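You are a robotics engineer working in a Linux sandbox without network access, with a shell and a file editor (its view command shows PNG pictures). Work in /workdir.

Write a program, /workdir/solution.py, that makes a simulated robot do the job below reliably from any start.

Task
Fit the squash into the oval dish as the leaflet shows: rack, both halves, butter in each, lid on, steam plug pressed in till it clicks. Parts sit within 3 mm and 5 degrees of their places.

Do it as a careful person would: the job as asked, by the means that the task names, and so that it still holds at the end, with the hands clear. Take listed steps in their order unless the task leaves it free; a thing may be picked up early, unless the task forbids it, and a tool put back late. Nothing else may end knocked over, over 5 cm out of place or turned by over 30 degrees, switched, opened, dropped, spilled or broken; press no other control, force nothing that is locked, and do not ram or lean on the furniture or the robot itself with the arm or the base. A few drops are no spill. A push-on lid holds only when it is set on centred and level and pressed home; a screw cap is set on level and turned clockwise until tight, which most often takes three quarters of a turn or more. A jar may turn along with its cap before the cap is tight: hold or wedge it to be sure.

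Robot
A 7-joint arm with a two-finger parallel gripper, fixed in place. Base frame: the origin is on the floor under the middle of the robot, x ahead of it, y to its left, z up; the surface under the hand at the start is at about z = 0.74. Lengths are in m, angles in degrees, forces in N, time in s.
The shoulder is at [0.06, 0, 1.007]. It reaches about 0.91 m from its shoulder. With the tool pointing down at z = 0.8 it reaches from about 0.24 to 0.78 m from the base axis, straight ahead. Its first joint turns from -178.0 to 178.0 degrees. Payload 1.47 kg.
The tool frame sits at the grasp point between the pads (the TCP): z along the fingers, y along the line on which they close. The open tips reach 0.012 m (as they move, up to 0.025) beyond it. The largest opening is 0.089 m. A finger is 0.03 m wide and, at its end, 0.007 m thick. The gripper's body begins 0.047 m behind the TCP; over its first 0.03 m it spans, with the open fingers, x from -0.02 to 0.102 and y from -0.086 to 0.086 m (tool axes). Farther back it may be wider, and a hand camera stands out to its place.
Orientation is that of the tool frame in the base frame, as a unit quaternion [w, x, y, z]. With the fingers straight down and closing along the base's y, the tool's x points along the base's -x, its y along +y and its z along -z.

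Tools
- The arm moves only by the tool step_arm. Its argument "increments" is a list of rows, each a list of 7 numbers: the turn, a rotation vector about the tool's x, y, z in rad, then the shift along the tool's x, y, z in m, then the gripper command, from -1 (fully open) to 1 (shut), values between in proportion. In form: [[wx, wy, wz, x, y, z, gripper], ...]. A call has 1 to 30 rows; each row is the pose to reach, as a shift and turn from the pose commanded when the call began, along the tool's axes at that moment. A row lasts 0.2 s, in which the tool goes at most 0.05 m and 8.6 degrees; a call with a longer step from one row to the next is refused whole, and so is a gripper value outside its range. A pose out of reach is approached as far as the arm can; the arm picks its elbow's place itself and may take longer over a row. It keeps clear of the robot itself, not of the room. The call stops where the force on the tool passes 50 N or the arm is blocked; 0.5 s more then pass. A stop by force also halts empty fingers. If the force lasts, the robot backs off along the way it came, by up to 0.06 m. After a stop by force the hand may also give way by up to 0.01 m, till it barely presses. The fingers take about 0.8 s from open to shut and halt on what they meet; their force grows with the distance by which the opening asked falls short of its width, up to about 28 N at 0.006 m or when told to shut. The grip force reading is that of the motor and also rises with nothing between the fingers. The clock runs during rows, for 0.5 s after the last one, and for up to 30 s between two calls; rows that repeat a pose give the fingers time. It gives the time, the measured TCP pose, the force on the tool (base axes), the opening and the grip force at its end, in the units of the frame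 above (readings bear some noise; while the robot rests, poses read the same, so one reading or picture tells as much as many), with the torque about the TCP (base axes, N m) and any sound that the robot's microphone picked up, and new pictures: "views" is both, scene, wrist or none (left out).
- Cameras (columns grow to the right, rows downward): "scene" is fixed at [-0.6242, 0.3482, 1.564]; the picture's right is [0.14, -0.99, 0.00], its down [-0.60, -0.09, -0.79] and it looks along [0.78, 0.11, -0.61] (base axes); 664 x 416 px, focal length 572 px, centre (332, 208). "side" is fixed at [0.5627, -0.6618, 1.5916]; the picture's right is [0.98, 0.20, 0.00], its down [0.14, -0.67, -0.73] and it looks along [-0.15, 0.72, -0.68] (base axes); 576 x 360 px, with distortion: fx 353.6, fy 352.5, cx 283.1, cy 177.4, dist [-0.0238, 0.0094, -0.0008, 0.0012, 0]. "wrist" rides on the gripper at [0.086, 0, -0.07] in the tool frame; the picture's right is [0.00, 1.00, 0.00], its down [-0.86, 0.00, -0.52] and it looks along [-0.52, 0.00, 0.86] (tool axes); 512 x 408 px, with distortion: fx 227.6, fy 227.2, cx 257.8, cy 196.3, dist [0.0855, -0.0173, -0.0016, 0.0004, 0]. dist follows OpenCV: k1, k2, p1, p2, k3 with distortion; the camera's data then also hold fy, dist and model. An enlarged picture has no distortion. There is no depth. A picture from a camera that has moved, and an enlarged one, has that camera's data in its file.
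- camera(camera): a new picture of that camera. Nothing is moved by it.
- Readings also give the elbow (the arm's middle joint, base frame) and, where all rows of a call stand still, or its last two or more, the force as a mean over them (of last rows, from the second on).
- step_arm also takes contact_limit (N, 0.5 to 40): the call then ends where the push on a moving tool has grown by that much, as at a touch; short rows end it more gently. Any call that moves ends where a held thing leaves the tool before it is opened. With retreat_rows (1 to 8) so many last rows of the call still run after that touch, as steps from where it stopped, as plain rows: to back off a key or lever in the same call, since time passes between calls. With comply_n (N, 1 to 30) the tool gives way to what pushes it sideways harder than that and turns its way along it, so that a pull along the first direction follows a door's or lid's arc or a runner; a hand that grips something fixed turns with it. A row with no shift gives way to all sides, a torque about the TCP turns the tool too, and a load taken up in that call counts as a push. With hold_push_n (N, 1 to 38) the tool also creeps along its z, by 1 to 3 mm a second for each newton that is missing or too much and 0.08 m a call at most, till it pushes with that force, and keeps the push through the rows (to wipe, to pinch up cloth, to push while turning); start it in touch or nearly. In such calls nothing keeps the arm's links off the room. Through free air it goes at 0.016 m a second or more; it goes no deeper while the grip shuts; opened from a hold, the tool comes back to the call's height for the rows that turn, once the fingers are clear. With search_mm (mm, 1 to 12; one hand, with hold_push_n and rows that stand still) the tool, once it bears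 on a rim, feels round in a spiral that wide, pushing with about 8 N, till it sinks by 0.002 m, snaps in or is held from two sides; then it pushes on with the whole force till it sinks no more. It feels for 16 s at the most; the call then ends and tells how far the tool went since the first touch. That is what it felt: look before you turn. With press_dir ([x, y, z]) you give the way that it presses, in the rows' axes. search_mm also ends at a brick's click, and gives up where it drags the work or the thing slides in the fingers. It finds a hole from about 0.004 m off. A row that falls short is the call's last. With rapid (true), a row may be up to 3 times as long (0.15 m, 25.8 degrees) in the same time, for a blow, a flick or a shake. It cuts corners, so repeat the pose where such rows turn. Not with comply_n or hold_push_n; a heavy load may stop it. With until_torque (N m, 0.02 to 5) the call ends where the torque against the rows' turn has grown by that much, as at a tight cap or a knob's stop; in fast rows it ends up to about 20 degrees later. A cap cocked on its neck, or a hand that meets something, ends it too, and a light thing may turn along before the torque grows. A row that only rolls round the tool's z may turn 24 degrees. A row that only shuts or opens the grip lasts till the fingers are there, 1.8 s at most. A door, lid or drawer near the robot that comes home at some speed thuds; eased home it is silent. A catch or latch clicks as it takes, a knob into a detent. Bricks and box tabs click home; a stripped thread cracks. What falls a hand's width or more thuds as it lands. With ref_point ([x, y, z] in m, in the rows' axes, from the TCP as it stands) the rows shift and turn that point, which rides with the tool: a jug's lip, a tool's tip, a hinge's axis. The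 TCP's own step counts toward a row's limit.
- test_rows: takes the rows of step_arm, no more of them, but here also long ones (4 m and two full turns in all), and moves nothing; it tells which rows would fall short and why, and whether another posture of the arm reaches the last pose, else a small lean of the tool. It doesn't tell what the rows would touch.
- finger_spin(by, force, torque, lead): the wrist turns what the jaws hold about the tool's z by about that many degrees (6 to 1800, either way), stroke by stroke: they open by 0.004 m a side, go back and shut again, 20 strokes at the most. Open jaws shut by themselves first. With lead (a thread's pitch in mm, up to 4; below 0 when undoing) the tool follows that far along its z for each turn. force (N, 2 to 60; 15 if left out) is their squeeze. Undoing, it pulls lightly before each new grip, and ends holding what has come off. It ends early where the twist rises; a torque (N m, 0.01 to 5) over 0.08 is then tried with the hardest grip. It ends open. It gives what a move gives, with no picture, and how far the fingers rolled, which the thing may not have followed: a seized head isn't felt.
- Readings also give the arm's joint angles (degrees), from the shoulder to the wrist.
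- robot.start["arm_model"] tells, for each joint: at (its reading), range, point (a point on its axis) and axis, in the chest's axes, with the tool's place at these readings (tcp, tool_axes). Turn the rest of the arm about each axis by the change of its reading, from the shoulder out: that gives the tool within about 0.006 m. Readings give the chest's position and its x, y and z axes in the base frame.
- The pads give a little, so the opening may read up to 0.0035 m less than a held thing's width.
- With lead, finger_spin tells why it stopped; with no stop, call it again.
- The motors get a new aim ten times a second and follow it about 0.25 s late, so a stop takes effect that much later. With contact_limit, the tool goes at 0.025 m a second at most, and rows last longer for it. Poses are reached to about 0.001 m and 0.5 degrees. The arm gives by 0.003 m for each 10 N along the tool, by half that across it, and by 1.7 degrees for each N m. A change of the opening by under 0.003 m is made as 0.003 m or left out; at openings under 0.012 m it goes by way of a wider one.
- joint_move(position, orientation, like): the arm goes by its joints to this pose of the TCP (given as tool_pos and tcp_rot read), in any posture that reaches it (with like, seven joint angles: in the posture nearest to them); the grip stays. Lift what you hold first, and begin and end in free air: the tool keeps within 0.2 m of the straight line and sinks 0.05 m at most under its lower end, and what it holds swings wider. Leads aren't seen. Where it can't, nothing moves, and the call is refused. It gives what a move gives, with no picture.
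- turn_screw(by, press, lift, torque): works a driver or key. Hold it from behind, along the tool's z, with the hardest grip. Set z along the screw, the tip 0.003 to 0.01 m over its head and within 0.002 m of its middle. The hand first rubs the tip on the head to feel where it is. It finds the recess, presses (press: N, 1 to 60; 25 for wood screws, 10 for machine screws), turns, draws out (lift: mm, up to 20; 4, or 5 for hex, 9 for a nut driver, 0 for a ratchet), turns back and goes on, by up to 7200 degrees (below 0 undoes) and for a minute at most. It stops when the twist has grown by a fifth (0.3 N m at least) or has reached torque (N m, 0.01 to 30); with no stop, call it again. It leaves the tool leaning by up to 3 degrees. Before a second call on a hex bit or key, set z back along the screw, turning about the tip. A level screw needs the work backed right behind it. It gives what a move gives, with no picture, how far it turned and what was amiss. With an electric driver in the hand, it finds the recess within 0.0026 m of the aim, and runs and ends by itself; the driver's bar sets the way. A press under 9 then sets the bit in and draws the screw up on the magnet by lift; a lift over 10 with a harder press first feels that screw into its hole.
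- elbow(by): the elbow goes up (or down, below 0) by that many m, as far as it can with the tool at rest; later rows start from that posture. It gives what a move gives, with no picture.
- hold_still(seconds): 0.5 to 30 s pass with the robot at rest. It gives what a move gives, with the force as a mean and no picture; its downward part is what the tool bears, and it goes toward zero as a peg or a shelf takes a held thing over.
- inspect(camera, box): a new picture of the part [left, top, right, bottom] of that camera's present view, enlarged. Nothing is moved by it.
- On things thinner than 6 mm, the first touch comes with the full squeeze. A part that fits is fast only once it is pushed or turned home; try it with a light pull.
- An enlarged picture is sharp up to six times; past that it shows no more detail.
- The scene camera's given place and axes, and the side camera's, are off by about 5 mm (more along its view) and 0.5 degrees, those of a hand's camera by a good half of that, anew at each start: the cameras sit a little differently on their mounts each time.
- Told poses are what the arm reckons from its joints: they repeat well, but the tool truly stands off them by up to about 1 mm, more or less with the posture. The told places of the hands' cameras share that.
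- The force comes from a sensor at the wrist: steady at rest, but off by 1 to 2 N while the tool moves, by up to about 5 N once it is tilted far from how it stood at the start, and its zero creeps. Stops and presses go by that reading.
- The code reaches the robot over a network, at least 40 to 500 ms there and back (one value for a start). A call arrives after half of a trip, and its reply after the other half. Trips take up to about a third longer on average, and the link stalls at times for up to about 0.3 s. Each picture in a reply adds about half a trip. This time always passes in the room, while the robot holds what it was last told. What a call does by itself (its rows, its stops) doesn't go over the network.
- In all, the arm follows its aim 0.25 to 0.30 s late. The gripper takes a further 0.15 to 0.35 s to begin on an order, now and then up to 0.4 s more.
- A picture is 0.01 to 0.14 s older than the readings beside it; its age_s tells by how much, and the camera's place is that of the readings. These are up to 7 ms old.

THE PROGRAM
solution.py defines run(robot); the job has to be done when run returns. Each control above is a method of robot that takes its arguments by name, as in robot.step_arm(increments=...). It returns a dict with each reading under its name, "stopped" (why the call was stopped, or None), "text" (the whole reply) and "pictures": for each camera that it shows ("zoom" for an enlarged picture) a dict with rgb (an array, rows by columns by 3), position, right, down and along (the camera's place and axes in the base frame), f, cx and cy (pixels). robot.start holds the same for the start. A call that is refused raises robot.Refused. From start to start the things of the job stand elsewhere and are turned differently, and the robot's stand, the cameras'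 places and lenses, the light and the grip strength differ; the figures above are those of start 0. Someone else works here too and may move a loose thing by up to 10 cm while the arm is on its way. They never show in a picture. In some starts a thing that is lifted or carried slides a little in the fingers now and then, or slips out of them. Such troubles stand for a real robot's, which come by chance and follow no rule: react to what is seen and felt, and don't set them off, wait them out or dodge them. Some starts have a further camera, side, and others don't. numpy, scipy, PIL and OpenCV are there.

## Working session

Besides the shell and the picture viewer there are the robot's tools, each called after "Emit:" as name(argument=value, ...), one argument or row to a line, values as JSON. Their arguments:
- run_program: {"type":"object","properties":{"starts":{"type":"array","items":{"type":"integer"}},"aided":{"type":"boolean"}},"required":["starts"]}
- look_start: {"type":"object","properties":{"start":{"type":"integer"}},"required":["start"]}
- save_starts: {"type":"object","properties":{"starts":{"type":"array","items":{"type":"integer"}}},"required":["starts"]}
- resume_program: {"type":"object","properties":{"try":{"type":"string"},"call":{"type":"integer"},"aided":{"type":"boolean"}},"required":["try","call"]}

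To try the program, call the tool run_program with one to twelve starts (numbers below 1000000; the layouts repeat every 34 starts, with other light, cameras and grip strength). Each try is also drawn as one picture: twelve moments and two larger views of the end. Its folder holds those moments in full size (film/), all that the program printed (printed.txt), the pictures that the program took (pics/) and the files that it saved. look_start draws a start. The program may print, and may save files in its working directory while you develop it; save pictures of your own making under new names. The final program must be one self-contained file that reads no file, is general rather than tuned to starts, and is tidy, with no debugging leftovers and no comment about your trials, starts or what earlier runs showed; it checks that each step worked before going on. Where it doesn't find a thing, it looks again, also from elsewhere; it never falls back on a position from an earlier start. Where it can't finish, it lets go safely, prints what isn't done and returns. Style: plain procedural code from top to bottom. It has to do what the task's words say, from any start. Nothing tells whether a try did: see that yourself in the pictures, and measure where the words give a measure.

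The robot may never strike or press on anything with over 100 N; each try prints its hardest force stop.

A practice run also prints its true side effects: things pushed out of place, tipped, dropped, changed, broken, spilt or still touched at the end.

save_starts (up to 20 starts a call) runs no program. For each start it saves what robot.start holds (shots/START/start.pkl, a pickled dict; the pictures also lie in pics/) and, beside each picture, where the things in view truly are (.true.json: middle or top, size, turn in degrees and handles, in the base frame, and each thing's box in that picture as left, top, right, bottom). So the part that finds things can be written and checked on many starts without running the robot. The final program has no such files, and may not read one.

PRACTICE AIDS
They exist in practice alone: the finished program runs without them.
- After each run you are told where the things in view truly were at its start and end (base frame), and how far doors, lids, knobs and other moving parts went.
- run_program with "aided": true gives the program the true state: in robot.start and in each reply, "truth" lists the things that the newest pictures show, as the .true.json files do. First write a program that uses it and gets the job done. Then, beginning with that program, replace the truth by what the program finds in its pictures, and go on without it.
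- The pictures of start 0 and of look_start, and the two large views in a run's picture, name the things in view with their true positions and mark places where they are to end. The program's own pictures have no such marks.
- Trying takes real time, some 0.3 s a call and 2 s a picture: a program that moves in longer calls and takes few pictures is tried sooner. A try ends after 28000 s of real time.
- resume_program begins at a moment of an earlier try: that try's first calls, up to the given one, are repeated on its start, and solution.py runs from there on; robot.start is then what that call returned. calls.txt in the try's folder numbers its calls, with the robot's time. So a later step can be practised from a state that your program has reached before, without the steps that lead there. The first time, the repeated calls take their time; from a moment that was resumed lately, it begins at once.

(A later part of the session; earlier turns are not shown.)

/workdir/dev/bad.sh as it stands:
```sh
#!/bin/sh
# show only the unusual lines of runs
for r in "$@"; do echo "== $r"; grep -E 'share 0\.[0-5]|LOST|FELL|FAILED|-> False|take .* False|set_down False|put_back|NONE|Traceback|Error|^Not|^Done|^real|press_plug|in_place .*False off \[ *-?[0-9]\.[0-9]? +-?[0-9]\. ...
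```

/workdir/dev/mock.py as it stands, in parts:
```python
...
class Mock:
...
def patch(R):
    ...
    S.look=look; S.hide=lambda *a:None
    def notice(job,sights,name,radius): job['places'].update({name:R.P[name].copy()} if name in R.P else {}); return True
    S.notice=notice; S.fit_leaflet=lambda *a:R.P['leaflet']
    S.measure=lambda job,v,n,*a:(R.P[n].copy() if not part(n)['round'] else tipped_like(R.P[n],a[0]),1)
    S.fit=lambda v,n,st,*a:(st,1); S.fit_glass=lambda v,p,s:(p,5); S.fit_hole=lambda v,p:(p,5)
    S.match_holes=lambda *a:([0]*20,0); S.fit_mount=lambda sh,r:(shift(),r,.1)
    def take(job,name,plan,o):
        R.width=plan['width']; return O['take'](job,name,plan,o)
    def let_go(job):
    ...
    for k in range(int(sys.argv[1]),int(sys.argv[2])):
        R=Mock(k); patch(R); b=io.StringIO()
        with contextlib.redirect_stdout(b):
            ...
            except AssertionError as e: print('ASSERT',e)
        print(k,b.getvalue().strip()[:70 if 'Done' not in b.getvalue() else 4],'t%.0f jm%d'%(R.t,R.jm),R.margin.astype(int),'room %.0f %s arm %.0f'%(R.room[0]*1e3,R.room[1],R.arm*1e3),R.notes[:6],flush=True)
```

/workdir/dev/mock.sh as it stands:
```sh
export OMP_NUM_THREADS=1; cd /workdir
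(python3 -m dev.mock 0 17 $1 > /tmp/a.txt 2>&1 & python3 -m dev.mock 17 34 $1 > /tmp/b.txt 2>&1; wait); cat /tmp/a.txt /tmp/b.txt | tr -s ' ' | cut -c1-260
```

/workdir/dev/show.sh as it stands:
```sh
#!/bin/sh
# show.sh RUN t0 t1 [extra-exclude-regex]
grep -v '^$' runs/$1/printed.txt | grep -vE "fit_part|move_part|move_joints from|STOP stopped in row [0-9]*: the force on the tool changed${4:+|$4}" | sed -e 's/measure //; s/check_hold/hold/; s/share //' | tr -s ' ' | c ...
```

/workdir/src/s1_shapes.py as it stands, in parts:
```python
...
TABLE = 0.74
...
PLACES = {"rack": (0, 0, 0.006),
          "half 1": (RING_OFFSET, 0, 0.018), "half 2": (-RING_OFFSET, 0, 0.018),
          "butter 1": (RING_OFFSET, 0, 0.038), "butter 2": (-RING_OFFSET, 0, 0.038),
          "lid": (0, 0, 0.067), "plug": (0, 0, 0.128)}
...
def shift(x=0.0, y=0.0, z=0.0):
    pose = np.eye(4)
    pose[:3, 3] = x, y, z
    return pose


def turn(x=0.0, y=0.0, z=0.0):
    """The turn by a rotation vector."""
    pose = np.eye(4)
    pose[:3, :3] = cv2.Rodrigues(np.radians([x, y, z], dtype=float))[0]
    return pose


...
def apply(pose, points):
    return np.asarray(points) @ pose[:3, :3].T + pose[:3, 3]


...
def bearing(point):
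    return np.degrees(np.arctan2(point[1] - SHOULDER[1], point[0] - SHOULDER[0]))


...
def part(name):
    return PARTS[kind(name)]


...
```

```bash
cd /workdir && python3 - <<'EOF'
s=open('dev/mock.py').read()
s=s.replace("""    def notice(job,sights,name,radius): job['places'].update({name:R.P[name].copy()} if name in R.P else {}); return True
""","""    def notice(job,sights,name,radius):
        if name in R.P: job['places'][name]=R.P[name].copy(); job['first seen'].setdefault(name,R.P[name].copy())
        return True
""")
s=s.replace("""        R.width=plan['width']; return""","""        if name in R.push:
            R.push.remove(name); oth=np.vstack([apply(p,part(n)['body']) for n,p in R.P.items() if n!=name])
            for a in R.dirs:
                Q=shift(*(R.far*turn(z=bearing(R.P[name][:3,3])+a)[:3,0]))@R.P[name]; Q[2,3]=TABLE if name[0]=='b' else Q[2,3]
                if cdist(apply(Q,part(name)['body'])[:,:2],oth[:,:2]).min()>.02:
                    R.P[name]=Q; R.notes.append('%s>%.2f'%(name[0],np.hypot(Q[0,3]-.06,Q[1,3]))); return False
        R.width=plan['width']; return""")
s=s.replace("R=Mock(k); patch(R);","""R=Mock(k); patch(R); mode=(sys.argv[3:]+[''])[0]; R.push=set(PLACES) if mode else set(); R.far=.09
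        R.dirs=[0,30,-30,60,-60] if mode=='out' else np.random.default_rng(k+100*int(mode or 0)).uniform(-180,180,9)
       """)
s=s.replace("R.notes[:6]","' '.join(R.notes[:14])")
open('dev/mock.py','w').write(s)
EOF
time sh dev/mock.sh out
```

```text
0 Done t357 jm5 [ 92 55 70 12 127 62 26] room 57 ('half 2', 2) arm 194 r>0.73 h>0.47 h>0.59 b>0.51 b>0.52 l>0.76 jm from 98 plug
1 Done t395 jm6 [87 44 95 19 72 57 35] room 31 (None, 6) arm 172 r>0.84 jm from 79 None h>0.67 h>0.80 b>0.52 b>0.58 l>0.74 p>0.73 laid plug
2 Done t358 jm5 [101 37 106 19 133 61 31] room 50 ('lid', 5) arm 208 r>0.76 h>0.52 h>0.75 b>0.52 b>0.57 l>0.85 p>0.65
3 Done t347 jm5 [ 80 42 125 19 139 88 61] room 38 ('rack', 0) arm 213 r>0.81 h>0.61 h>0.76 b>0.57 l>0.83 p>0.51
4 Done t355 jm5 [ 31 60 73 12 116 63 17] room 103 ('rack', 0) arm 238 r>0.66 h>0.45 h>0.61 b>0.47 b>0.54 l>0.74 p>0.40 jm from -101 plug
5 Not done: rack, half 1, half 2, butter 1, butter 2, lid, plug, click ( t54 jm3 [101 54 130 42 143 80 31] room 167 (None, 0) arm 328 r>0.89
6 Not done: rack, half 1, half 2, butter 1, butter 2, lid, plug, click ( t53 jm1 [ 89 56 119 34 142 83 30] room 222 (None, 0) arm 356 r>0.88
7 Done t394 jm6 [ 51 41 97 21 118 70 58] room 20 (None, 6) arm 146 r>0.78 h>0.64 h>0.78 b>0.54 b>0.58 l>0.86 jm from -77 None p>0.78 laid plug
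8 Done t412 jm7 [ 65 53 101 25 121 60 29] room 78 ('half 2', 2) arm 252 jm from 72 None r>0.68 h>0.60 h>0.76 b>0.56 b>0.62 l>0.81 p>0.56 laid plug
9 Not done: lid, plug, click (lid could not be brought to its place). t260 jm4 [ 87 59 136 25 144 92 82] room 46 ('half 2', 2) arm 209 r>0.73 h>0.54 h>0.73 b>0.57 b>0.63 l>0.91
10 Done t381 jm7 [ 8 37 65 18 130 83 17] room 62 ('half 2', 2) arm 204 r>0.75 h>0.63 b>0.56 b>0.60 l>0.87 p>0.53 jm from -109 None
11 Not done: rack, half 1, half 2, butter 1, butter 2, lid, plug, click ( t57 jm3 [ 95 61 136 43 139 93 75] room 284 (None, 0) arm 416 r>0.91
12 Not done: plug, click (plug could not be brought to its place). t305 jm5 [ 77 50 120 15 139 92 38] room 51 ('half 2', 2) arm 235 r>0.78 h>0.62 h>0.75 b>0.49 b>0.54 l>0.72 p>0.86
13 Done t390 jm6 [ 90 44 116 32 138 71 35] room 4 (None, 6) arm 143 r>0.77 h>0.60 h>0.76 b>0.60 b>0.64 l>0.79 laid plug
14 Not done: rack, half 1, half 2, butter 1, butter 2, lid, plug, click ( t56 jm3 [104 62 138 43 139 92 64] room 162 (None, 0) arm 301 r>0.91
15 Not done: rack, half 1, half 2, butter 1, butter 2, lid, plug, click ( t56 jm3 [115 58 141 29 141 93 54] room 255 (None, 0) arm 384 r>0.88
16 Done t395 jm7 [ 88 46 135 14 144 67 47] room 217 (None, 6) arm 353 r>0.77 h>0.49 h>0.65 b>0.50 b>0.53 l>0.78 p>0.69 laid plug
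17 Done t439 jm7 [ 88 37 127 22 122 72 39] room 37 (None, 6) arm 174 r>0.85 laid rack h>0.58 h>0.76 b>0.53 b>0.59 l>0.80 p>0.71 laid plug
18 Done t391 jm5 [ 82 34 117 25 139 85 52] room 57 ('rack', 0) arm 227 r>0.81 h>0.62 h>0.82 l>0.79 p>0.52 laid plug
19 Done t390 jm6 [ 92 50 77 19 112 36 44] room 9 (None, 6) arm 135 r>0.83 jm from 98 None h>0.58 h>0.73 b>0.52 l>0.76 p>0.69 laid plug
20 Done t372 jm7 [ 82 36 120 13 139 79 38] room 62 ('rack', 0) arm 209 r>0.75 h>0.53 h>0.73 b>0.55 b>0.62 l>0.82 p>0.48
21 Done t363 jm8 [ 66 51 130 19 125 76 35] room 8 (None, 6) arm 117 r>0.71 h>0.56 h>0.68 b>0.51 b>0.57 l>0.78 p>0.66
22 Done t392 jm5 [ 81 45 119 26 138 78 36] room 39 (None, 6) arm 185 r>0.73 h>0.55 h>0.72 b>0.57 b>0.60 l>0.78 p>0.75 laid plug
23 Done t406 jm5 [ 85 41 140 9 127 51 35] room 231 ('lid', 5) arm 385 r>0.79 h>0.39 h>0.66 b>0.47 b>0.50 l>0.73 p>0.37 laid plug
24 Done t359 jm5 [ 92 54 135 9 140 69 25] room 13 (None, 6) arm 150 r>0.73 h>0.57 h>0.74 b>0.45 b>0.50 l>0.72 p>0.62
25 Done t357 jm4 [ 90 39 136 13 115 49 25] room 39 ('half 2', 2) arm 174 r>0.77 h>0.62 h>0.88 b>0.55 b>0.60 l>0.73 p>0.49
26 Done t406 jm6 [ 46 49 63 21 139 72 53] room 19 (None, 6) arm 126 r>0.71 h>0.52 h>0.64 b>0.54 b>0.54 l>0.79 jm from 112 None p>0.70 laid plug
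27 Done t411 jm5 [ 96 47 126 19 128 64 28] room 51 ('half 2', 2) arm 227 r>0.78 h>0.63 b>0.51 b>0.57 l>0.79 p>0.62 laid plug
28 Not done: rack, half 1, half 2, butter 1, butter 2, lid, plug, click ( t51 jm1 [116 59 148 45 145 93 43] room 101 (None, 0) arm 252 r>0.92
29 Done t352 jm4 [ 82 57 113 11 132 75 22] room 29 (None, 6) arm 150 r>0.71 h>0.57 h>0.70 b>0.43 b>0.47 l>0.70
30 Done t399 jm6 [ 61 44 100 35 123 72 44] room 16 (None, 6) arm 184 r>0.84 jm from -75 None h>0.62 h>0.79 b>0.60 b>0.65 l>0.80 p>0.79 laid plug
31 Not done: lid, plug, click (lid could not be brought to its place). t269 jm3 [ 87 63 133 25 145 93 43] room 89 ('rack', 0) arm 222 r>0.72 h>0.50 h>0.67 b>0.60 b>0.64 l>0.92
32 Done t399 jm6 [ 79 53 129 16 139 68 33] room 25 ('rack', 0) arm 237 r>0.77 h>0.50 h>0.61 b>0.56 b>0.60 l>0.76 p>0.38 laid plug
33 Done t416 jm7 [ 79 50 129 21 123 68 30] room 14 (None, 6) arm 141 r>0.78 h>0.49 h>0.68 b>0.60 l>0.75 p>0.71 laid plug
real	4m15.575s
user	7m58.809s
sys	0m0.288s
```

Emit:
run_program(
  starts=[13,1,2,3,7,8],
  aided=true,
)

```text
start 13: the program ran to its end; ended at 605 s after 347 calls; force stops 0; side effects: none; picture: runs/013_start13/film.png
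truly, at the start (base frame, m): oval dish middle [0.488, 0.389, 0.777], turned -45.0 degrees; steaming rack middle [0.739, 0.084, 0.77], turned 42.0 degrees; small squash half middle [0.564, 0.14, 0.765], turned 120.0 degrees; herb butter round middle [0.245, 0.471, 0.753], turned -56.0 degrees; small squash half middle [0.684, 0.261, 0.765], turned -155.0 degrees; herb butter round middle [0.286, 0.499, 0.753], turned -56.0 degrees; domed lid middle [0.143, 0.696, 0.77], turned 173.0 degrees; steam plug middle [0.565, 0.495, 0.751], turned -101.0 degrees
truly, at the end (base frame, m): oval dish middle [0.488, 0.389, 0.777], turned -45.0 degrees; steaming rack middle [0.489, 0.388, 0.776], turned 135.0 degrees; small squash half middle [0.445, 0.431, 0.783], turned -166.0 degrees; herb butter round middle [0.446, 0.432, 0.787], turned 19.0 degrees; small squash half middle [0.532, 0.346, 0.783], turned -168.0 degrees; herb butter round middle [0.532, 0.347, 0.787], turned -56.0 degrees; domed lid middle [0.49, 0.389, 0.837], turned 134.0 degrees; steam plug middle [0.688, 0.263, 0.751], turned 168.0 degrees; squash leaflet middle [0.702, 0.565, 0.873], turned -45.0 degrees

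start 1: the program ran to its end; ended at 480 s after 304 calls; force stops 0; side effects: none; picture: runs/013_start1/film.png
truly, at the start (base frame, m): oval dish middle [0.495, 0.35, 0.777], turned 55.0 degrees; steaming rack middle [0.805, 0.037, 0.77], turned 38.0 degrees; small squash half middle [0.627, 0.128, 0.765], turned 112.0 degrees; herb butter round middle [0.268, 0.385, 0.753], turned -32.0 degrees; small squash half middle [0.72, 0.28, 0.765], turned 45.0 degrees; herb butter round middle [0.294, 0.428, 0.753], turned -32.0 degrees; domed lid middle [0.227, 0.633, 0.77], turned 61.0 degrees; steam plug middle [0.444, 0.526, 0.751], turned -63.0 degrees; butter saucer middle [0.281, 0.406, 0.744], turned 58.0 degrees
truly, at the end (base frame, m): oval dish middle [0.495, 0.35, 0.777], turned 55.0 degrees; steaming rack middle [0.495, 0.35, 0.776], turned 55.0 degrees; small squash half middle [0.53, 0.401, 0.783], turned 112.0 degrees; herb butter round middle [0.46, 0.3, 0.787], turned -64.0 degrees; small squash half middle [0.46, 0.3, 0.783], turned 30.0 degrees; herb butter round middle [0.53, 0.4, 0.787], turned -92.0 degrees; domed lid middle [0.495, 0.35, 0.837], turned 58.0 degrees; steam plug middle [0.495, 0.35, 0.87], turned -52.0 degrees; plug stand middle [0.38, 0.504, 0.747], turned -45.0 degrees; butter saucer middle [0.281, 0.406, 0.744], turned 58.0 degrees; squash leaflet middle [0.738, 0.566, 0.873], turned -42.0 degrees

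start 2: the program ran to its end; ended at 352 s after 245 calls; force stops 0; side effects: none; picture: runs/013_start2/film.png
truly, at the start (base frame, m): oval dish middle [0.41, 0.371, 0.777], turned 59.0 degrees; steaming rack middle [0.721, 0.101, 0.77], turned 26.0 degrees; small squash half middle [0.474, 0.126, 0.765], turned -29.0 degrees; herb butter round middle [0.187, 0.418, 0.753], turned -19.0 degrees; small squash half middle [0.656, 0.314, 0.765], turned 69.0 degrees; herb butter round middle [0.203, 0.465, 0.753], turned -19.0 degrees; domed lid middle [0.203, 0.744, 0.77], turned -150.0 degrees; steam plug middle [0.307, 0.499, 0.751], turned -73.0 degrees; butter saucer middle [0.195, 0.442, 0.744], turned 71.0 degrees; plug stand middle [0.274, 0.539, 0.747], turned -45.0 degrees; squash leaflet middle [0.623, 0.63, 0.873], turned -48.0 degrees
truly, at the end (base frame, m): oval dish middle [0.41, 0.371, 0.777], turned 59.0 degrees; steaming rack middle [0.409, 0.372, 0.776], turned 59.0 degrees; small squash half middle [0.442, 0.423, 0.783], turned -44.0 degrees; herb butter round middle [0.378, 0.319, 0.787], turned -34.0 degrees; small squash half middle [0.378, 0.319, 0.783], turned 130.0 degrees; herb butter round middle [0.443, 0.424, 0.787], turned -19.0 degrees; domed lid middle [0.41, 0.372, 0.837], turned -121.0 degrees; steam plug middle [0.41, 0.372, 0.87], turned -15.0 degrees; butter saucer middle [0.195, 0.442, 0.744], turned 71.0 degrees; plug stand middle [0.274, 0.539, 0.747], turned -45.0 degrees

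start 3: the program ran to its end; ended at 412 s after 273 calls; force stops 0; side effects: none; picture: runs/013_start3/film.png
truly, at the start (base frame, m): oval dish middle [0.503, 0.447, 0.777], turned -143.0 degrees; steaming rack middle [0.763, 0.159, 0.77], turned 43.0 degrees; small squash half middle [0.547, 0.208, 0.765], turned 78.0 degrees; herb butter round middle [0.274, 0.472, 0.753], turned -43.0 degrees; small squash half middle [0.688, 0.337, 0.765], turned 134.0 degrees; herb butter round middle [0.308, 0.508, 0.753], turned -43.0 degrees; domed lid middle [0.211, 0.723, 0.77], turned -81.0 degrees; steam plug middle [0.299, 0.363, 0.751], turned -55.0 degrees; butter saucer middle [0.291, 0.49, 0.744], turned 47.0 degrees; plug stand middle [0.38, 0.574, 0.747], turned -45.0 degrees
truly, at the end (base frame, m): oval dish middle [0.503, 0.446, 0.777], turned -143.0 degrees; steaming rack middle [0.504, 0.448, 0.776], turned -143.0 degrees; small squash half middle [0.553, 0.483, 0.783], turned 48.0 degrees; herb butter round middle [0.455, 0.41, 0.787], turned -29.0 degrees; small squash half middle [0.455, 0.41, 0.783], turned -165.0 degrees; herb butter round middle [0.553, 0.484, 0.787], turned -41.0 degrees; domed lid middle [0.503, 0.448, 0.837], turned -145.0 degrees; steam plug middle [0.503, 0.448, 0.87], turned 135.0 degrees; plug stand middle [0.38, 0.574, 0.747], turned -45.0 degrees; butter saucer middle [0.291, 0.49, 0.744], turned 47.0 degrees; squash leaflet middle [0.782, 0.551, 0.873], turned -45.0 degrees

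start 7: the program ran to its end; ended at 412 s after 263 calls; force stops 0; side effects: none; picture: runs/013_start7/film.png
truly, at the start (base frame, m): oval dish middle [0.478, 0.399, 0.777], turned 54.0 degrees; steaming rack middle [0.753, 0.015, 0.77], turned -91.0 degrees; small squash half middle [0.582, 0.208, 0.765], turned 17.0 degrees; herb butter round middle [0.242, 0.409, 0.753], turned -55.0 degrees; small squash half middle [0.685, 0.32, 0.765], turned 44.0 degrees; herb butter round middle [0.282, 0.438, 0.753], turned -55.0 degrees; domed lid middle [0.218, 0.75, 0.77], turned 125.0 degrees; steam plug middle [0.401, 0.601, 0.751], turned -133.0 degrees; butter saucer middle [0.262, 0.424, 0.744], turned 35.0 degrees
truly, at the end (base frame, m): oval dish middle [0.478, 0.399, 0.777], turned 54.0 degrees; steaming rack middle [0.479, 0.4, 0.776], turned -127.0 degrees; small squash half middle [0.515, 0.449, 0.783], turned 2.0 degrees; herb butter round middle [0.441, 0.35, 0.787], turned -42.0 degrees; small squash half middle [0.441, 0.35, 0.783], turned 119.0 degrees; herb butter round middle [0.515, 0.449, 0.787], turned -70.0 degrees; domed lid middle [0.478, 0.399, 0.837], turned 54.0 degrees; steam plug middle [0.478, 0.399, 0.87], turned 132.0 degrees; butter saucer middle [0.262, 0.424, 0.744], turned 35.0 degrees; plug stand middle [0.345, 0.539, 0.747], turned -45.0 degrees; squash leaflet middle [0.725, 0.602, 0.873], turned -39.0 degrees

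start 8: the program ran to its end; ended at 479 s after 263 calls; force stops 0; side effects: none; picture: runs/013_start8/film.png
truly, at the start (base frame, m): oval dish middle [0.432, 0.393, 0.777], turned 47.0 degrees; steaming rack middle [0.653, 0.028, 0.77], turned 134.0 degrees; small squash half middle [0.532, 0.191, 0.765], turned -51.0 degrees; herb butter round middle [0.236, 0.452, 0.753], turned -36.0 degrees; small squash half middle [0.68, 0.341, 0.765], turned 22.0 degrees; herb butter round middle [0.265, 0.493, 0.753], turned -36.0 degrees; domed lid middle [0.152, 0.711, 0.77], turned 27.0 degrees; steam plug middle [0.141, 0.466, 0.751], turned 81.0 degrees
truly, at the end (base frame, m): oval dish middle [0.432, 0.393, 0.777], turned 47.0 degrees; steaming rack middle [0.432, 0.393, 0.776], turned 47.0 degrees; small squash half middle [0.475, 0.439, 0.783], turned -66.0 degrees; herb butter round middle [0.391, 0.348, 0.787], turned -96.0 degrees; small squash half middle [0.39, 0.348, 0.783], turned 96.0 degrees; herb butter round middle [0.474, 0.439, 0.787], turned -21.0 degrees; domed lid middle [0.432, 0.394, 0.837], turned 47.0 degrees; steam plug middle [0.432, 0.394, 0.87], turned 130.0 degrees; butter saucer middle [0.25, 0.473, 0.744], turned 54.0 degrees; plug stand middle [0.31, 0.574, 0.747], turned -45.0 degrees
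```

```bash
cd /workdir && sh dev/bad.sh $(ls runs | grep ^013)
```

```text
== 013_start1
  15.0   fit_glass contrast 1.4 [225.9 219.4 772.5] tilt 2.3 ERR [  -1.1 -413.6    2.5] ttilt 0 dyaw -79.0
  72.3    check_hold False pic 14 gap 0.0261 LOST
  72.3   move_part rack -> False
 318.8    set_down False off [0.1 0.3 6.7] F [ 0.5 -0.2 -2.1] [43.2, 20.4, -5.0, 104.5, 2.5, 53.9, -17.7]
 332.9    put_back  -> None
 336.4   move_part lid -> False
 353.4     measure take lid pics [80, 82] share 0.23 [226.8 632.5 770.3] tilt 0.0 ERR [-58.2 -56.5   0.3] ttilt 0 dyaw -1.6
 353.4    take lid False gap 0.06 grip 0.2 call 219 [73.6, 43.6, 2.3, 74.5, -1.6, 62.1, 11.8]
 353.4   move_part lid -> False
 366.7   measure locate lid pics [84] share 0.00 [226.8 632.5 770.3] tilt 0.0 ERR [-58.2 -56.5   0.3] ttilt 0 dyaw -1.6
 471.8   follow FELL SHORT [494.5 350.1 907.8] lean 0 roll 6 of [499.2 353.7 927.3] lean 1 roll 6 [37.8, 19.7, 1.2, 101.5, -0.3, 58.7, -5.9]
 472.9  press_plug True [[-0.3, -1.1, 3.1], [-0.1, -1.3, 5.7], [-0.8, -0.9, 8.4], [-0.4, -0.8, 10.6], [-1.4, -1.5, 13.6], [-1.1, -1.9, 15.8], [-0.8, -
Done: rack, halves, butter and lid are in place, and the plug has clicked.
real 451 s cpu 23 s calls 304 pics 107
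== 013_start13
 219.5   measure locate butter 2 pics [51] share 0.42 [285.3 502.4 754. ] tilt 90.0 ERR [-0.7  3.4  1. ] ttilt 0
 289.9     fit goal_as_seen dish pics [74] share 0.52 [490.2 389.  777. ] tilt 0.1 ERR [ 2.2  0.  -0. ] ttilt 0 dyaw 0.6
 307.1   plan_move plug NONE
 354.7     measure take plug pics [85, 86] share 0.53 [684.8 264.3 751. ] tilt 90.0 ERR [ 2.8 -0.7 -0. ] ttilt 90
 354.7    take plug False gap 0.0304 grip 0.2 call 218 [15.1, 54.9, 14.1, 62.7, -12.9, 64.2, -32.7]
 354.7   move_part plug -> False
 365.9   plan_move plug NONE
 373.2     measure take plug pics [88, 89] share 0.47 [684.7 264.3 751. ] tilt 90.0 ERR [ 2.7 -0.7 -0. ] ttilt 90
 373.2    take plug False gap 0.0304 grip 0.0 call 227 [13.4, 54.8, 16.8, 63.4, -15.0, 63.8, -31.4]
 373.2   move_part plug -> False
 384.3   plan_move plug NONE
 458.0    set_down False off [-0.6  0.3  5.2] F [ 0.3 -0.1  0.6] [84.6, 75.0, -43.0, 51.7, -29.1, 104.0, 117.2]
 477.7    put_back  -> None
 481.8   move_part plug -> False
== 013_start2
 344.2   follow FELL SHORT [408.7 372.7 907.6] lean 0 roll -2 of [413.6 377.9 929. ] lean 1 roll -2 [28.8, 12.1, 19.2, 112.8, -4.7, 56.3, 5.3]
 345.2  press_plug True [[0.0, -0.6, 5.6], [-2.3, -1.6, 9.8], [-1.1, -0.2, 11.0], [-0.6, -0.8, 13.6], [-1.4, -1.9, 17.0], [-0.8, 0.3, 18.9], [-0.5, -0
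Done: rack, halves, butter and lid are in place, and the plug has clicked.
real 340 s cpu 16 s calls 245 pics 86
== 013_start3
  70.7    set_down False off [-0.7  0.3 58. ] F [-0.6  0.1  0.7] [34.7, 37.7, 7.4, 83.7, 12.8, 57.8, -90.9]
  88.6    put_back  -> None
  92.2   move_part rack -> False
 261.0   measure locate butter 2 pics [60] share 0.44 [270.2 472.8 754. ] tilt 90.0 ERR [-3.8  0.8  1. ] ttilt 0
 404.0   follow FELL SHORT [502.  447.7 907.6] lean 0 roll -0 of [505.  450.6 925.1] lean 1 roll -0 [56.3, 35.3, -15.3, 78.8, 9.4, 67.4, -4.9]
 405.0  press_plug True [[-0.5, -0.5, 3.2], [-1.8, -1.8, 6.1], [-1.1, -0.9, 7.8], [-0.5, 0.1, 9.8], [-1.4, -1.5, 12.6], [-2.0, -1.4, 15.1], [-1.3, -1.
Done: rack, halves, butter and lid are in place, and the plug has clicked.
real 396 s cpu 18 s calls 273 pics 97
== 013_start7
  14.4   fit_glass contrast 1.4 [290.1 274.8 768.6] tilt 1.1 ERR [  72.1 -475.2   -1.4] ttilt 0 dyaw -42.5
 296.7   measure locate plug pics [75] share 0.39 [407.  606.9 751. ] tilt 90.0 ERR [ 6.   5.9 -0. ] ttilt 90
 298.5   plan_move plug NONE
 403.8   follow FELL SHORT [479.5 399.4 908.9] lean 0 roll 1 of [484.2 403.3 930. ] lean 1 roll 1 [60.5, 25.2, -20.2, 94.9, 9.4, 61.7, -7.4]
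 404.9  press_plug True [[-0.5, 0.0, 3.3], [-1.8, -1.3, 6.4], [0.1, 0.8, 7.8], [-0.5, -0.9, 10.7], [-1.9, -1.1, 13.7], [0.6, 0.4, 15.2], [-1.7, -0.1, 
Done: rack, halves, butter and lid are in place, and the plug has clicked.
real 390 s cpu 18 s calls 263 pics 96
== 013_start8
  16.9   fit_glass contrast 1.2 [282.7 283.5 771.3] tilt 0.9 ERR [ 130.7 -427.5    1.3] ttilt 0 dyaw -9.0
  16.9   fit_glass contrast 1.6 [406.8  10.1 768.8] tilt 0.8 ERR [ 254.8 -700.9   -1.2] ttilt 0 dyaw -77.0
 333.6   plan_move plug NONE
 469.3   follow FELL SHORT [433.3 392.8 907.4] lean 0 roll -1 of [435.4 395.2 916.8] lean 0 roll -1 [51.6, 17.2, -5.8, 105.1, 2.1, 58.2, -0.1]
 470.6  press_plug True [[-0.6, -0.4, 3.1], [-0.6, -0.9, 5.6], [-1.4, -1.8, 9.2], [-1.5, -0.7, 11.4], [-1.0, -0.1, 12.7]]
Done: rack, halves, butter and lid are in place, and the plug has clicked.
real 417 s cpu 17 s calls 263 pics 94
```

```bash
cd /workdir && W=175 sh dev/show.sh 013_start13 286 610 | head -90
```

```text
 289.9 fit_held 0.92 moved 0.7 mm 0.1 deg
 289.9 hold True pic 73 gap 0.0396 [491.3 388.7 860.4] tilt 0.2 ERR [ 1.3 -1.3 -0.6] ttilt 0 dyaw 0.8 inhand [ 0.2 1.1 69. ]
 289.9 fit goal_as_seen dish pics [74] 0.52 [490.2 389. 777. ] tilt 0.1 ERR [ 2.2 0. -0. ] ttilt 0 dyaw 0.6
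 292.0 fit_held 0.90 moved 1.5 mm 1.5 deg
 292.0 hold True pic 75 gap 0.0396 [489.7 388.7 849. ] tilt 1.7 ERR [ 1.7 -1.3 -1. ] ttilt 0 dyaw 0.9 inhand [ 0.1 2.6 69.3]
 297.4 set_down True off [0.8 0.1 2.4] F [-0.4 0.5 -2.8] [33.7, 26.0, 9.3, 97.5, -3.0, 56.6, -1.1]
 304.4 locate lid pics [76] 0.97 [490.4 390.4 837.3] tilt 0.0 ERR [2.4 0.4 0.3] ttilt 0 dyaw 0.9
 304.4 in_place lid True off [ 0.4 1.4 -0. ]
 307.1 locate plug pics [77] 1.00 [567.1 495. 751. ] tilt 90.0 ERR [ 2.1 0. -0. ] ttilt 90
 307.1 in_place plug False off [ 76.4 103.1 -117. ]
 307.1 plan_move plug NONE
 307.1 plan_move plug take [690.3 274.8 769.2] lean 8 roll 49 put [481.3 406.2 888.1] lean 82 roll -104 w 22
 307.1 plan_move plug take [567.9 498.8 771.7] lean 6 roll 5 put [687.8 267. 771.7] lean 6 roll 20 w 22
 313.7 take plug pics [77, 78] 0.87 [567.1 495.1 751. ] tilt 90.0 ERR [ 2.1 0.1 -0. ] ttilt 90
 316.4 take plug pics [77, 79] 0.73 [567.1 495.1 751. ] tilt 90.0 ERR [ 2.1 0.1 -0. ] ttilt 90
 316.4 fit take plug pics [79] 0.93 [566.5 495.7 751. ] tilt 90.0 ERR [ 1.5 0.7 -0. ] ttilt 90
 318.7 fit take plug pics [80] 0.89 [565.9 493.6 751. ] tilt 90.0 ERR [ 2.9 0.6 -0. ] ttilt 91
 318.7 fit_held 0.93 moved 0.8 mm 2.3 deg
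 318.7 take plug True gap 0.0241 grip 27.6 call 201 [37.4, 59.9, 11.0, 59.8, -7.2, 56.2, -2.9]
 322.0 fit_held 0.95 moved 0.7 mm 3.1 deg
 322.0 hold True pic 81 gap 0.0241 [564.3 494. 849. ] tilt 92.2 ERR [2.3 1. 0. ] ttilt 91 inhand [-8.8 3.3 20.3]
 325.9 fit_held 0.91 moved 0.5 mm 0.6 deg
 325.9 hold True pic 82 gap 0.0241 [686.6 262.8 842.6] tilt 90.0 ERR [ 2.6 -0.2 -0.4] ttilt 88 inhand [-8.8 3.3 20.3]
 330.3 fit_held 0.92 moved 0.5 mm 0.5 deg
 330.3 hold True pic 83 gap 0.0241 [686.3 263.3 762.2] tilt 90.0 ERR [ 2.3 -0.7 0.2] ttilt 89 inhand [-8.8 3.3 20.3]
 334.2 set_down True off [ 0.6 0.3 -0.1] F [0. 0.1 1.4] [14.6, 52.7, 9.9, 73.0, -1.7, 50.0, -21.1]
 344.2 locate lid pics [84] 0.98 [490.5 390.5 837.3] tilt 0.0 ERR [2.5 0.5 0.3] ttilt 0 dyaw 0.9
 347.4 locate plug pics [85] 1.00 [684.8 264.3 751. ] tilt 90.0 ERR [ 2.8 -0.7 -0. ] ttilt 90
 347.4 in_place plug False off [ 193.6 -127.5 -117. ]
 347.4 plan_move plug NONE
 347.4 plan_move plug take [690.3 274.8 769.2] lean 8 roll 49 put [481.4 406.2 888.1] lean 82 roll -104 w 22
 347.4 plan_move plug take [687.2 268.7 768.9] lean 0 roll 38 put [688.2 268.1 768.9] lean 0 roll 50 w 22
 354.7 take plug pics [85, 86] 0.53 [684.8 264.3 751. ] tilt 90.0 ERR [ 2.8 -0.7 -0. ] ttilt 90
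 354.7 take plug False gap 0.0304 grip 0.2 call 218 [15.1, 54.9, 14.1, 62.7, -12.9, 64.2, -32.7]
 362.6 locate lid pics [87] 0.97 [490.7 390.5 837.3] tilt 0.0 ERR [2.7 0.5 0.3] ttilt 0 dyaw 0.9
 365.9 locate plug pics [88] 1.00 [684.7 264.3 751. ] tilt 90.0 ERR [ 2.7 -0.7 -0. ] ttilt 90
 365.9 in_place plug False off [ 193.3 -127.5 -117. ]
 365.9 plan_move plug NONE
 365.9 plan_move plug take [690.3 274.8 769.2] lean 8 roll 49 put [481.6 406.2 888.1] lean 82 roll -104 w 22
 365.9 plan_move plug take [687.1 268.7 768.9] lean 0 roll 38 put [688.2 268.1 768.9] lean 0 roll 50 w 22
 373.2 take plug pics [88, 89] 0.47 [684.7 264.3 751. ] tilt 90.0 ERR [ 2.7 -0.7 -0. ] ttilt 90
 373.2 take plug False gap 0.0304 grip 0.0 call 227 [13.4, 54.8, 16.8, 63.4, -15.0, 63.8, -31.4]
 381.0 locate lid pics [90] 0.98 [490.5 390.4 837.3] tilt 0.0 ERR [2.5 0.4 0.3] ttilt 0 dyaw 0.9
 384.3 locate plug pics [91] 1.00 [684.5 264.3 751. ] tilt 90.0 ERR [ 2.5 -0.7 -0. ] ttilt 90
 384.3 in_place plug False off [ 193.2 -127.4 -117. ]
 384.3 plan_move plug NONE
 384.3 plan_move plug take [690.3 274.8 769.2] lean 8 roll 49 put [481.4 406.1 888.1] lean 82 roll -104 w 22
 384.3 plan_move plug take [686.9 268.7 768.9] lean 0 roll 38 put [688.2 268.1 768.9] lean 0 roll 50 w 22
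 391.4 take plug pics [91, 92] 0.90 [684.2 264.3 749.8] tilt 90.9 ERR [ 2.2 -0.7 -1.2] ttilt 90
 394.4 take plug pics [91, 93] 0.98 [684.2 264.3 749.9] tilt 90.8 ERR [ 2.2 -0.7 -1.1] ttilt 90
 394.4 fit take plug pics [93] 0.98 [683.7 264.6 749.9] tilt 90.7 ERR [ 1.7 -0.4 -1.1] ttilt 90
 396.9 fit take plug pics [94] 0.93 [685. 264.2 749.9] tilt 90.7 ERR [ 1. 0.2 -1.1] ttilt 90
 396.9 fit_held 0.91 moved 0.2 mm 0.4 deg
 396.9 take plug True gap 0.0215 grip 27.4 call 240 [12.7, 58.0, 18.1, 64.1, -18.2, 60.6, -30.9]
 399.5 fit_held 1.00 moved 0.4 mm 0.1 deg
 399.5 hold True pic 95 gap 0.0215 [684.6 264.3 841.1] tilt 91.4 ERR [ 0.6 -0.7 -0.9] ttilt 91 inhand [-6.3 0.2 17.8]
 401.1 fit_held 0.99 moved 0.2 mm 0.1 deg
 401.1 hold True pic 96 gap 0.0215 [687.1 263.8 841.7] tilt 89.5 ERR [ 1.1 -0.2 -1.3] ttilt 89 inhand [-6.3 0.2 17.8]
 405.6 fit_held 1.00 moved 0.7 mm 0.2 deg
 405.6 hold True pic 97 gap 0.0215 [686.9 263.2 762.6] tilt 90.0 ERR [ 1.9 0.2 -0.4] ttilt 89 inhand [-6.3 0.2 17.8]
 409.4 set_down True off [ 0.3 -0.5 -0.9] F [-0.2 0.1 -0.1] [11.6, 58.3, 19.3, 64.1, -18.5, 60.5, -40.9]
 419.1 locate lid pics [98] 0.98 [490.8 390.4 837.3] tilt 0.0 ERR [2.8 0.4 0.3] ttilt 0 dyaw 0.9
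 425.0 locate plug pics [99] 1.00 [687.7 262.4 751. ] tilt 90.0 ERR [ 2.7 -0.6 -0. ] ttilt 90
 425.0 in_place plug False off [ 196.4 -129.4 -117. ]
 425.0 plan_move plug take [691.4 273.8 769.2] lean 8 roll 49 put [481.7 406.1 888.1] lean 82 roll -104 w 22
 432.3 take plug pics [99, 100] 0.79 [687. 262.4 749.5] tilt 91.3 ERR [ 2. -0.6 -1.5] ttilt 90
 435.2 take plug pics [99, 101] 0.76 [686.9 262.5 750. ] tilt 90.6 ERR [ 1.9 -0.5 -1. ] ttilt 90
 435.2 fit take plug pics [101] 0.95 [686.4 262.8 750. ] tilt 90.5 ERR [ 1.4 -0.2 -1. ] ttilt 90
 437.5 fit take plug pics [102] 0.96 [687.3 262.5 750. ] tilt 90.5 ERR [ 1.3 -0.5 -1. ] ttilt 90
 437.5 fit_held 0.95 moved 1.5 mm 2.1 deg
 437.5 take plug True gap 0.0221 grip 28.2 call 263 [25.7, 67.0, 0.8, 44.4, -8.3, 74.8, -47.1]
 440.5 fit_held 1.00 moved 1.4 mm 0.9 deg
 440.5 hold True pic 103 gap 0.0221 [686.9 262.1 840.9] tilt 91.6 ERR [ 0.9 0.1 -0.1] ttilt 90 inhand [-11.1 0.4 19.5]
 451.6 fit_held 1.00 moved 0.9 mm 0.7 deg
 451.6 hold True pic 104 gap 0.0215 [491.1 389.8 896.4] tilt 0.3 ERR [ 0.1 -0.2 1.4] ttilt 3 inhand [-11.1 0.4 19.5]
 451.6 fit_hole contrast 2.6 moved [-0.6 -1.4 0. ] [490.2 389. 837.3] tilt 0.0 ERR [ 2.2 -1. 0.3] ttilt 0 dyaw 0.9
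 453.6 fit_held 1.00 moved 0.5 mm 0.9 deg
 453.6 hold True pic 106 gap 0.0215 [490. 388.5 888.7] tilt 0.3 ERR [ 0. -0.5 1.7] ttilt 3 inhand [-11.1 0.4 19.5]
 458.0 set_down False off [-0.6 0.3 5.2] F [ 0.3 -0.1 0.6] [84.6, 75.0, -43.0, 51.7, -29.1, 104.0, 117.2]
 477.7 put_back -> None
 487.5 locate lid pics [107] 0.98 [490.5 390.5 837.3] tilt 0.0 ERR [1.5 0.5 0.3] ttilt 0 dyaw 0.9
 490.7 locate plug pics [108] 1.00 [688.5 262.6 751. ] tilt 90.0 ERR [ 2.5 -0.4 -0. ] ttilt 90
 490.7 in_place plug False off [ 197.6 -129.4 -117. ]
 490.7 plan_move plug take [691.7 274.2 769.2] lean 8 roll 51 put [481.4 406.2 888.1] lean 82 roll -104 w 22
 498.1 take plug pics [108, 109] 0.84 [688. 262.6 749.9] tilt 90.7 ERR [ 2. -0.4 -1.1] ttilt 90
 501.0 take plug pics [108, 110] 0.83 [688. 262.7 750.2] tilt 90.0 ERR [ 2. -0.3 -0.8] ttilt 90
 501.0 fit take plug pics [110] 0.94 [687.5 263. 750.2] tilt 89.9 ERR [ 1.5 -0. -0.8] ttilt 90
 503.1 fit take plug pics [111] 0.94 [688.2 262.7 750.2] tilt 89.9 ERR [ 1.2 -0.3 -0.8] ttilt 90
 503.1 fit_held 0.97 moved 1.4 mm 2.2 deg
 503.1 take plug True gap 0.0215 grip 27.9 call 296 [23.7, 66.0, 4.9, 46.5, -12.1, 73.5, -47.5]
```

```bash
cd /workdir && export OMP_NUM_THREADS=1 && W=175 sh dev/show.sh 013_start13 503 610 'fit_held|take plug pics|plan_move' | head -40; grep fit_mount runs/013*/printed.txt | tr -s ' ' | cut -c1-200; cat dev/truecal.py
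```

```text
 503.1 take plug True gap 0.0215 grip 27.9 call 296 [23.7, 66.0, 4.9, 46.5, -12.1, 73.5, -47.5]
 505.8 hold True pic 112 gap 0.0215 [688.2 262.8 840. ] tilt 90.0 ERR [ 1.2 -0.2 -1. ] ttilt 90 inhand [-10.3 0.1 20.2]
 516.9 hold True pic 113 gap 0.0215 [490.8 390.4 897.4] tilt 2.2 ERR [ 0.8 -0.6 1.4] ttilt 1 inhand [-10. -0.2 19.6]
 516.9 fit_hole contrast 2.2 moved [-0.2 -1.6 0. ] [490.3 388.9 837.3] tilt 0.0 ERR [ 1.3 -1.1 0.3] ttilt 0 dyaw 0.9
 519.0 hold True pic 115 gap 0.0215 [490. 389.4 888.1] tilt 0.3 ERR [ 1. -0.6 1.1] ttilt 2 inhand [-10. -0.2 19.6]
 523.7 set_down False off [0.2 0.1 3.4] F [ 0. 0.3 -0.1] [82.5, 74.9, -38.1, 50.3, -33.8, 106.0, 118.6]
 543.5 put_back -> None
 553.3 locate lid pics [116] 0.97 [491.4 389.6 837.3] tilt 0.0 ERR [1.4 0.6 0.3] ttilt 0 dyaw 0.9
 556.7 locate plug pics [117] 1.00 [690.3 262.3 751. ] tilt 90.0 ERR [ 2.3 -0.7 -0. ] ttilt 90
 556.7 in_place plug False off [ 198.5 -128.7 -117. ]
 568.0 take plug False gap 0.032 grip 0.1 call 328 [22.6, 66.8, 7.8, 45.2, -15.2, 74.3, -49.2]
 576.6 locate lid pics [120] 0.97 [491.6 389.6 837.3] tilt 0.0 ERR [1.6 0.6 0.3] ttilt 0 dyaw 0.9
 579.9 locate plug pics [121] 1.00 [690.3 262.4 751. ] tilt 90.0 ERR [ 2.3 -0.6 -0. ] ttilt 90
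 579.9 in_place plug False off [ 198.4 -128.6 -117. ]
 591.3 take plug False gap 0.032 grip 0.2 call 340 [21.5, 66.7, 10.3, 45.7, -17.4, 74.2, -48.8]
 599.7 locate lid pics [124] 0.98 [491.4 389.5 837.3] tilt 0.0 ERR [1.4 0.5 0.3] ttilt 0 dyaw 0.9
 603.1 locate plug pics [125] 1.00 [690.4 262.1 751. ] tilt 90.0 ERR [ 2.4 -0.9 -0. ] ttilt 90
 603.1 in_place plug False off [ 198.6 -128.9 -117. ]
runs/013_start1/printed.txt: 40.4 fit_mount corr [-1.7 -1.4 4.7] [-0. -1.8 1.1] miss 0.08 holes [25, 22, 30, 30, 29, 21] [804.4 36.5 770. ] tilt 0.0 ERR [-0.6 -0.5 0. ] ttilt 0 dyaw -0.3
runs/013_start13/printed.txt: 41.7 fit_mount corr [-1.7 -3.6 2.7] [-3.4 3.3 -0.8] miss 0.23 holes [23, 24, 30, 31, 31, 19] [741.3 83.6 770. ] tilt 0.0 ERR [ 2.3 -0.4 0. ] ttilt 0 dyaw -0.1
runs/013_start2/printed.txt: 38.7 fit_mount corr [-1. 2.5 -2.2] [ 2.6 1.7 -1.5] miss 0.13 holes [29, 26, 32, 31, 32, 21] [720.5 101.7 770. ] tilt 0.0 ERR [-0.5 0.7 0. ] ttilt 0 dyaw 0.1
runs/013_start3/printed.txt: 36.9 fit_mount corr [-1.5 1.8 7.9] [ 1.2 -1. 1.3] miss 0.12 holes [30, 24, 31, 32, 32, 31] [762.9 159.6 770. ] tilt 0.0 ERR [-0.1 0.6 0. ] ttilt 0 dyaw -0.1
runs/013_start7/printed.txt: 40.3 fit_mount corr [0.2 1.8 5. ] [-2.6 -1.5 2.4] miss 0.14 holes [27, 30, 32, 30, 30, 32] [753.7 14.6 770. ] tilt 0.0 ERR [ 0.7 -0.4 0. ] ttilt 0 dyaw 0.4
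runs/013_start8/printed.txt: 45.2 fit_mount corr [-0.9 -1.1 -0.1] [-2.3 4. 1.8] miss 0.12 holes [31, 32, 31, 26, 31, 31] [652.4 26.6 770. ] tilt 0.0 ERR [-0.6 -1.4 0. ] ttilt 0 dyaw -0.2
from dev.lg import *
def truecal(r):
    L=LOG(r); M=[]
    for f in L['fits']:
        if f['who'] in('locate','take') and f['share']>.8:
            i=f['ids'][-1]; l=E(r,i); e,t=terr(l,f['name'],f['pose'])
            if e is None or abs(e).max()>6 or t['tilt'] not in(0,90): continue
            v=V(r,i); n=f['name']; P=fit([v],n,f['pose'],.002,LOOSE if kind(n) in('rack','dish') else RESTING)[0]
            ed=match_edges(v,coloured(v,part(n)['colour']),n,P,.001); e,t=terr(l,n,P)
            P=shift(*-e/1e3)@P
            if t['tilt']==0: P=tipped_like(shift(*t['centre'])@shift(z=-NAMES[kind(n)][1]),P)
            M.append((ed,P))
    def res(k):
        C=nudged(shift(),k*[.001,.001,.001,.1,.1,.1]); return np.concatenate([edge_misses(dict(ed,view=dict(ed['view'],pose=camera_pose(ed['view'])@C)),P)*1e3 for ed,P in M])
    s=least_squares(res,np.zeros(6),loss='soft_l1'); return s.x,s.fun.std(),len(M)
if __name__=='__main__':
    for r in sys.argv[1:]: print(r,*truecal(r))
```

```bash
cd /workdir && export OMP_NUM_THREADS=1 && for r in 013_start13 013_start1 013_start3; do echo $r; grep -E 'locate' runs/$r/printed.txt | grep -v 'share 0.[0-5]' | sed -E 's/.*locate (.*) pics.*(ERR \[[^]]*\]).*/\1 \2/' | tr -s ' ' | tr '\n' ';' | sed 's/ERR //g'; echo; done
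```

```text
013_start13
dish [ 2.2 -0.3 -0.1];rack [ 2.3 -0.7 0.1];dish [ 2.1 -0.1 -0. ];rack [2. 0.2 0.1];half 1 [ 2.2 -0.9 0. ];dish [ 2.1 -0.3 -0.1];half 1 [2.3 0.5 0. ];half 2 [ 2.4 -0.3 0. ];dish [ 1.8 -0.2 -0. ];half 2 [2.2 0.3 0. ];butter 1 [1.4 1.3 0. ];dish [ 1.8 0.1 -0.1];butter 1 [ 1.8 -0.2 0. ];butter 2 [2. 1. 0.];dish [ 2. -0. 0.];butter 2 [ 2.1 -0.4 0. ];half 1 [2.4 0.5 0. ];half 2 [ 2.6 -0.2 0. ];butter 1 [ 1.9 -0.2 0. ];butter 2 [ 2. -0.5 0. ];lid [1.9 0.3 0.3];lid [2.4 0.4 0.3];plug [ 2.1 0. -0. ];lid [2.5 0.5 0.3];plug [ 2.8 -0.7 -0. ];lid [2.7 0.5 0.3];plug [ 2.7 -0.7 -0. ];lid [2.5 0.4 0.3];plug [ 2.5 -0.7 -0. ];lid [2.8 0.4 0.3];plug [ 2.7 -0.6 -0. ];lid [1.5 0.5 0.3];plug [ 2.5 -0.4 -0. ];lid [1.4 0.6 0.3];plug [ 2.3 -0.7 -0. ];lid [1.6 0.6 0.3];plug [ 2.3 -0.6 -0. ];lid [1.4 0.5 0.3];plug [ 2.4 -0.9 -0. ];
013_start1
dish [-0.6 -0.4 -0. ];rack [-0.4 -0.6 0.1];dish [-0.4 -0.7 -0. ];rack [-0.4 -0.3 0.1];dish [-0.4 -0.3 -0. ];rack [-0.6 -1. 0. ];half 1 [-0.9 -0.9 0. ];dish [-0.5 -0.5 0. ];half 1 [-0.8 -0.6 0. ];half 2 [-1.2 -1. 0. ];dish [-0.6 -0.6 -0.1];half 2 [-0.4 -0.3 0. ];butter 1 [ 0.1 -0.9 0. ];dish [-0.8 -0.4 -0. ];butter 1 [-0.3 -0.1 0. ];butter 2 [-0.5 -0.5 0. ];dish [-0.6 -0.5 -0. ];butter 2 [-0.5 -0.7 0. ];half 1 [-0.9 -0.5 0. ];half 2 [-0.7 -0.3 0. ];butter 1 [-0.2 -0. 0. ];butter 2 [-0.5 -0.6 0. ];lid [-0.2 -0.3 0.3];dish [-0.4 -0.5 0. ];lid [-0.2 -0.5 0.3];dish [-0.4 -0.3 -0. ];lid [-0.1 -0.4 0.3];lid [-0.7 -0.4 0.3];plug [-0.1 -0.1 -0. ];lid [-0.7 -0.2 0.3];plug [-0.5 -0.4 -1.5];lid [-0.8 -0.5 0.3];plug [-0.7 -0.5 -0.5];
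013_start3
dish [ 6.7 5.4 -0. ];rack [0. 0.6 0. ];dish [ 0.3 0.6 -0.1];rack [0.1 0.3 0. ];dish [-0.1 0.6 -0.1];rack [-0.4 1. 0. ];half 1 [-0.2 0.4 0. ];dish [-0.1 0.5 -0.1];half 1 [-0.3 0.3 0. ];half 2 [-0.3 1.2 0. ];dish [-0.1 0.6 -0. ];half 2 [-0.8 0.6 0. ];butter 1 [0.1 0.7 0. ];dish [-0.2 0. -0.1];butter 1 [-0.3 0.5 -0. ];butter 2 [-0.3 0.3 0. ];dish [-0.1 0.8 -0.1];butter 2 [-0.3 0.3 -0. ];half 1 [-0.2 0.1 0. ];half 2 [-0.3 0.6 0. ];butter 1 [-0.3 1. 0. ];butter 2 [-0.1 0.3 -0. ];lid [-0.3 0.4 0.3];lid [-0.6 0.5 0.3];plug [0. 0.8 0. ];lid [0.1 1.4 0.3];plug [ 0. 0.7 -1.5];lid [-0.8 0.1 0.3];plug [-0.7 0.3 -0.5];
```

```bash
cd /workdir && export OMP_NUM_THREADS=1 && python3 -m dev.truecal 013_start13 013_start1 013_start8; python3 -m dev.lg 4 380 013_start13 79 80 86 92 104 105 106 114 115 118 119 116; grep -v '^$' runs/013_start13/printed.txt | awk '$1+0>=453 && $1+0<=459 || $1+0>=519 && $1+0<=524 || $1+0>=557 && $1+0<=569' | tr -s ' ' | cut -c1-220
```

```text
013_start13 [-2.3 -2.6  3.  -4.9  1.8 -0.2] 0.6533299701989072 77
013_start1 [-1.6 -0.8  4.8  2.4 -2.6  2.1] 0.41513816737121273 53
013_start8 [-1.2 -0.4 -0.4 -0.1  1.9  3.5] 0.581175287193697 57
 453.6 fit_held share 1.00 moved 0.5 mm 0.9 deg
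 453.6 check_hold True pic 106 gap 0.0215 [490. 388.5 888.7] tilt 0.3 ERR [ 0. -0.5 1.7] ttilt 3 inhand [-11.1 0.4 19.5]
 456.4 call 274 STOP stopped in row 9: the force on the tool changed by as much as was asked; the commanded pos heard None F [0.0, -0.2, 0.5] [0.4811, 0.4044, 0.8939]
 458.0 call 275 STOP stopped in row 4: the force on the tool changed by as much as was asked; the commanded pos heard None F [0.3, -0.1, 0.6] [0.4808, 0.4047, 0.8935]
 458.0 set_down False off [-0.6 0.3 5.2] F [ 0.3 -0.1 0.6] [84.6, 75.0, -43.0, 51.7, -29.1, 104.0, 117.2]
 519.0 fit_held share 0.99 moved 0.2 mm 0.1 deg
 519.0 check_hold True pic 115 gap 0.0215 [490. 389.4 888.1] tilt 0.3 ERR [ 1. -0.6 1.1] ttilt 2 inhand [-10. -0.2 19.6]
 522.2 call 307 STOP stopped in row 11: the force on the tool changed by as much as was asked; the commanded po heard None F [-2.1, 0.5, 1.4] [0.4809, 0.4053, 0.891]
 523.7 call 308 STOP stopped in row 4: the force on the tool changed by as much as was asked; the commanded pos heard None F [0.0, 0.3, -0.1] [0.4811, 0.4046, 0.8902]
 523.7 set_down False off [0.2 0.1 3.4] F [ 0. 0.3 -0.1] [82.5, 74.9, -38.1, 50.3, -33.8, 106.0, 118.6]
 565.0 measure take plug pics [117, 118] share 0.81 [689.8 262.3 749.7] tilt 91.2 ERR [ 1.8 -0.7 -1.3] ttilt 90
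 568.0 call 327 STOP stopped in row 9: the force on the tool changed by as much as was asked; the commanded pos heard None F [-0.1, 0.3, 0.3] [0.6922, 0.2741, 0.768]
 568.0 measure take plug pics [117, 119] share 0.79 [689.6 262.4 749.7] tilt 89.3 ERR [ 1.6 -0.6 -1.3] ttilt 90
 568.0 take plug False gap 0.032 grip 0.1 call 328 [22.6, 66.8, 7.8, 45.2, -15.2, 74.3, -49.2]
 568.0 move_part plug -> False
```

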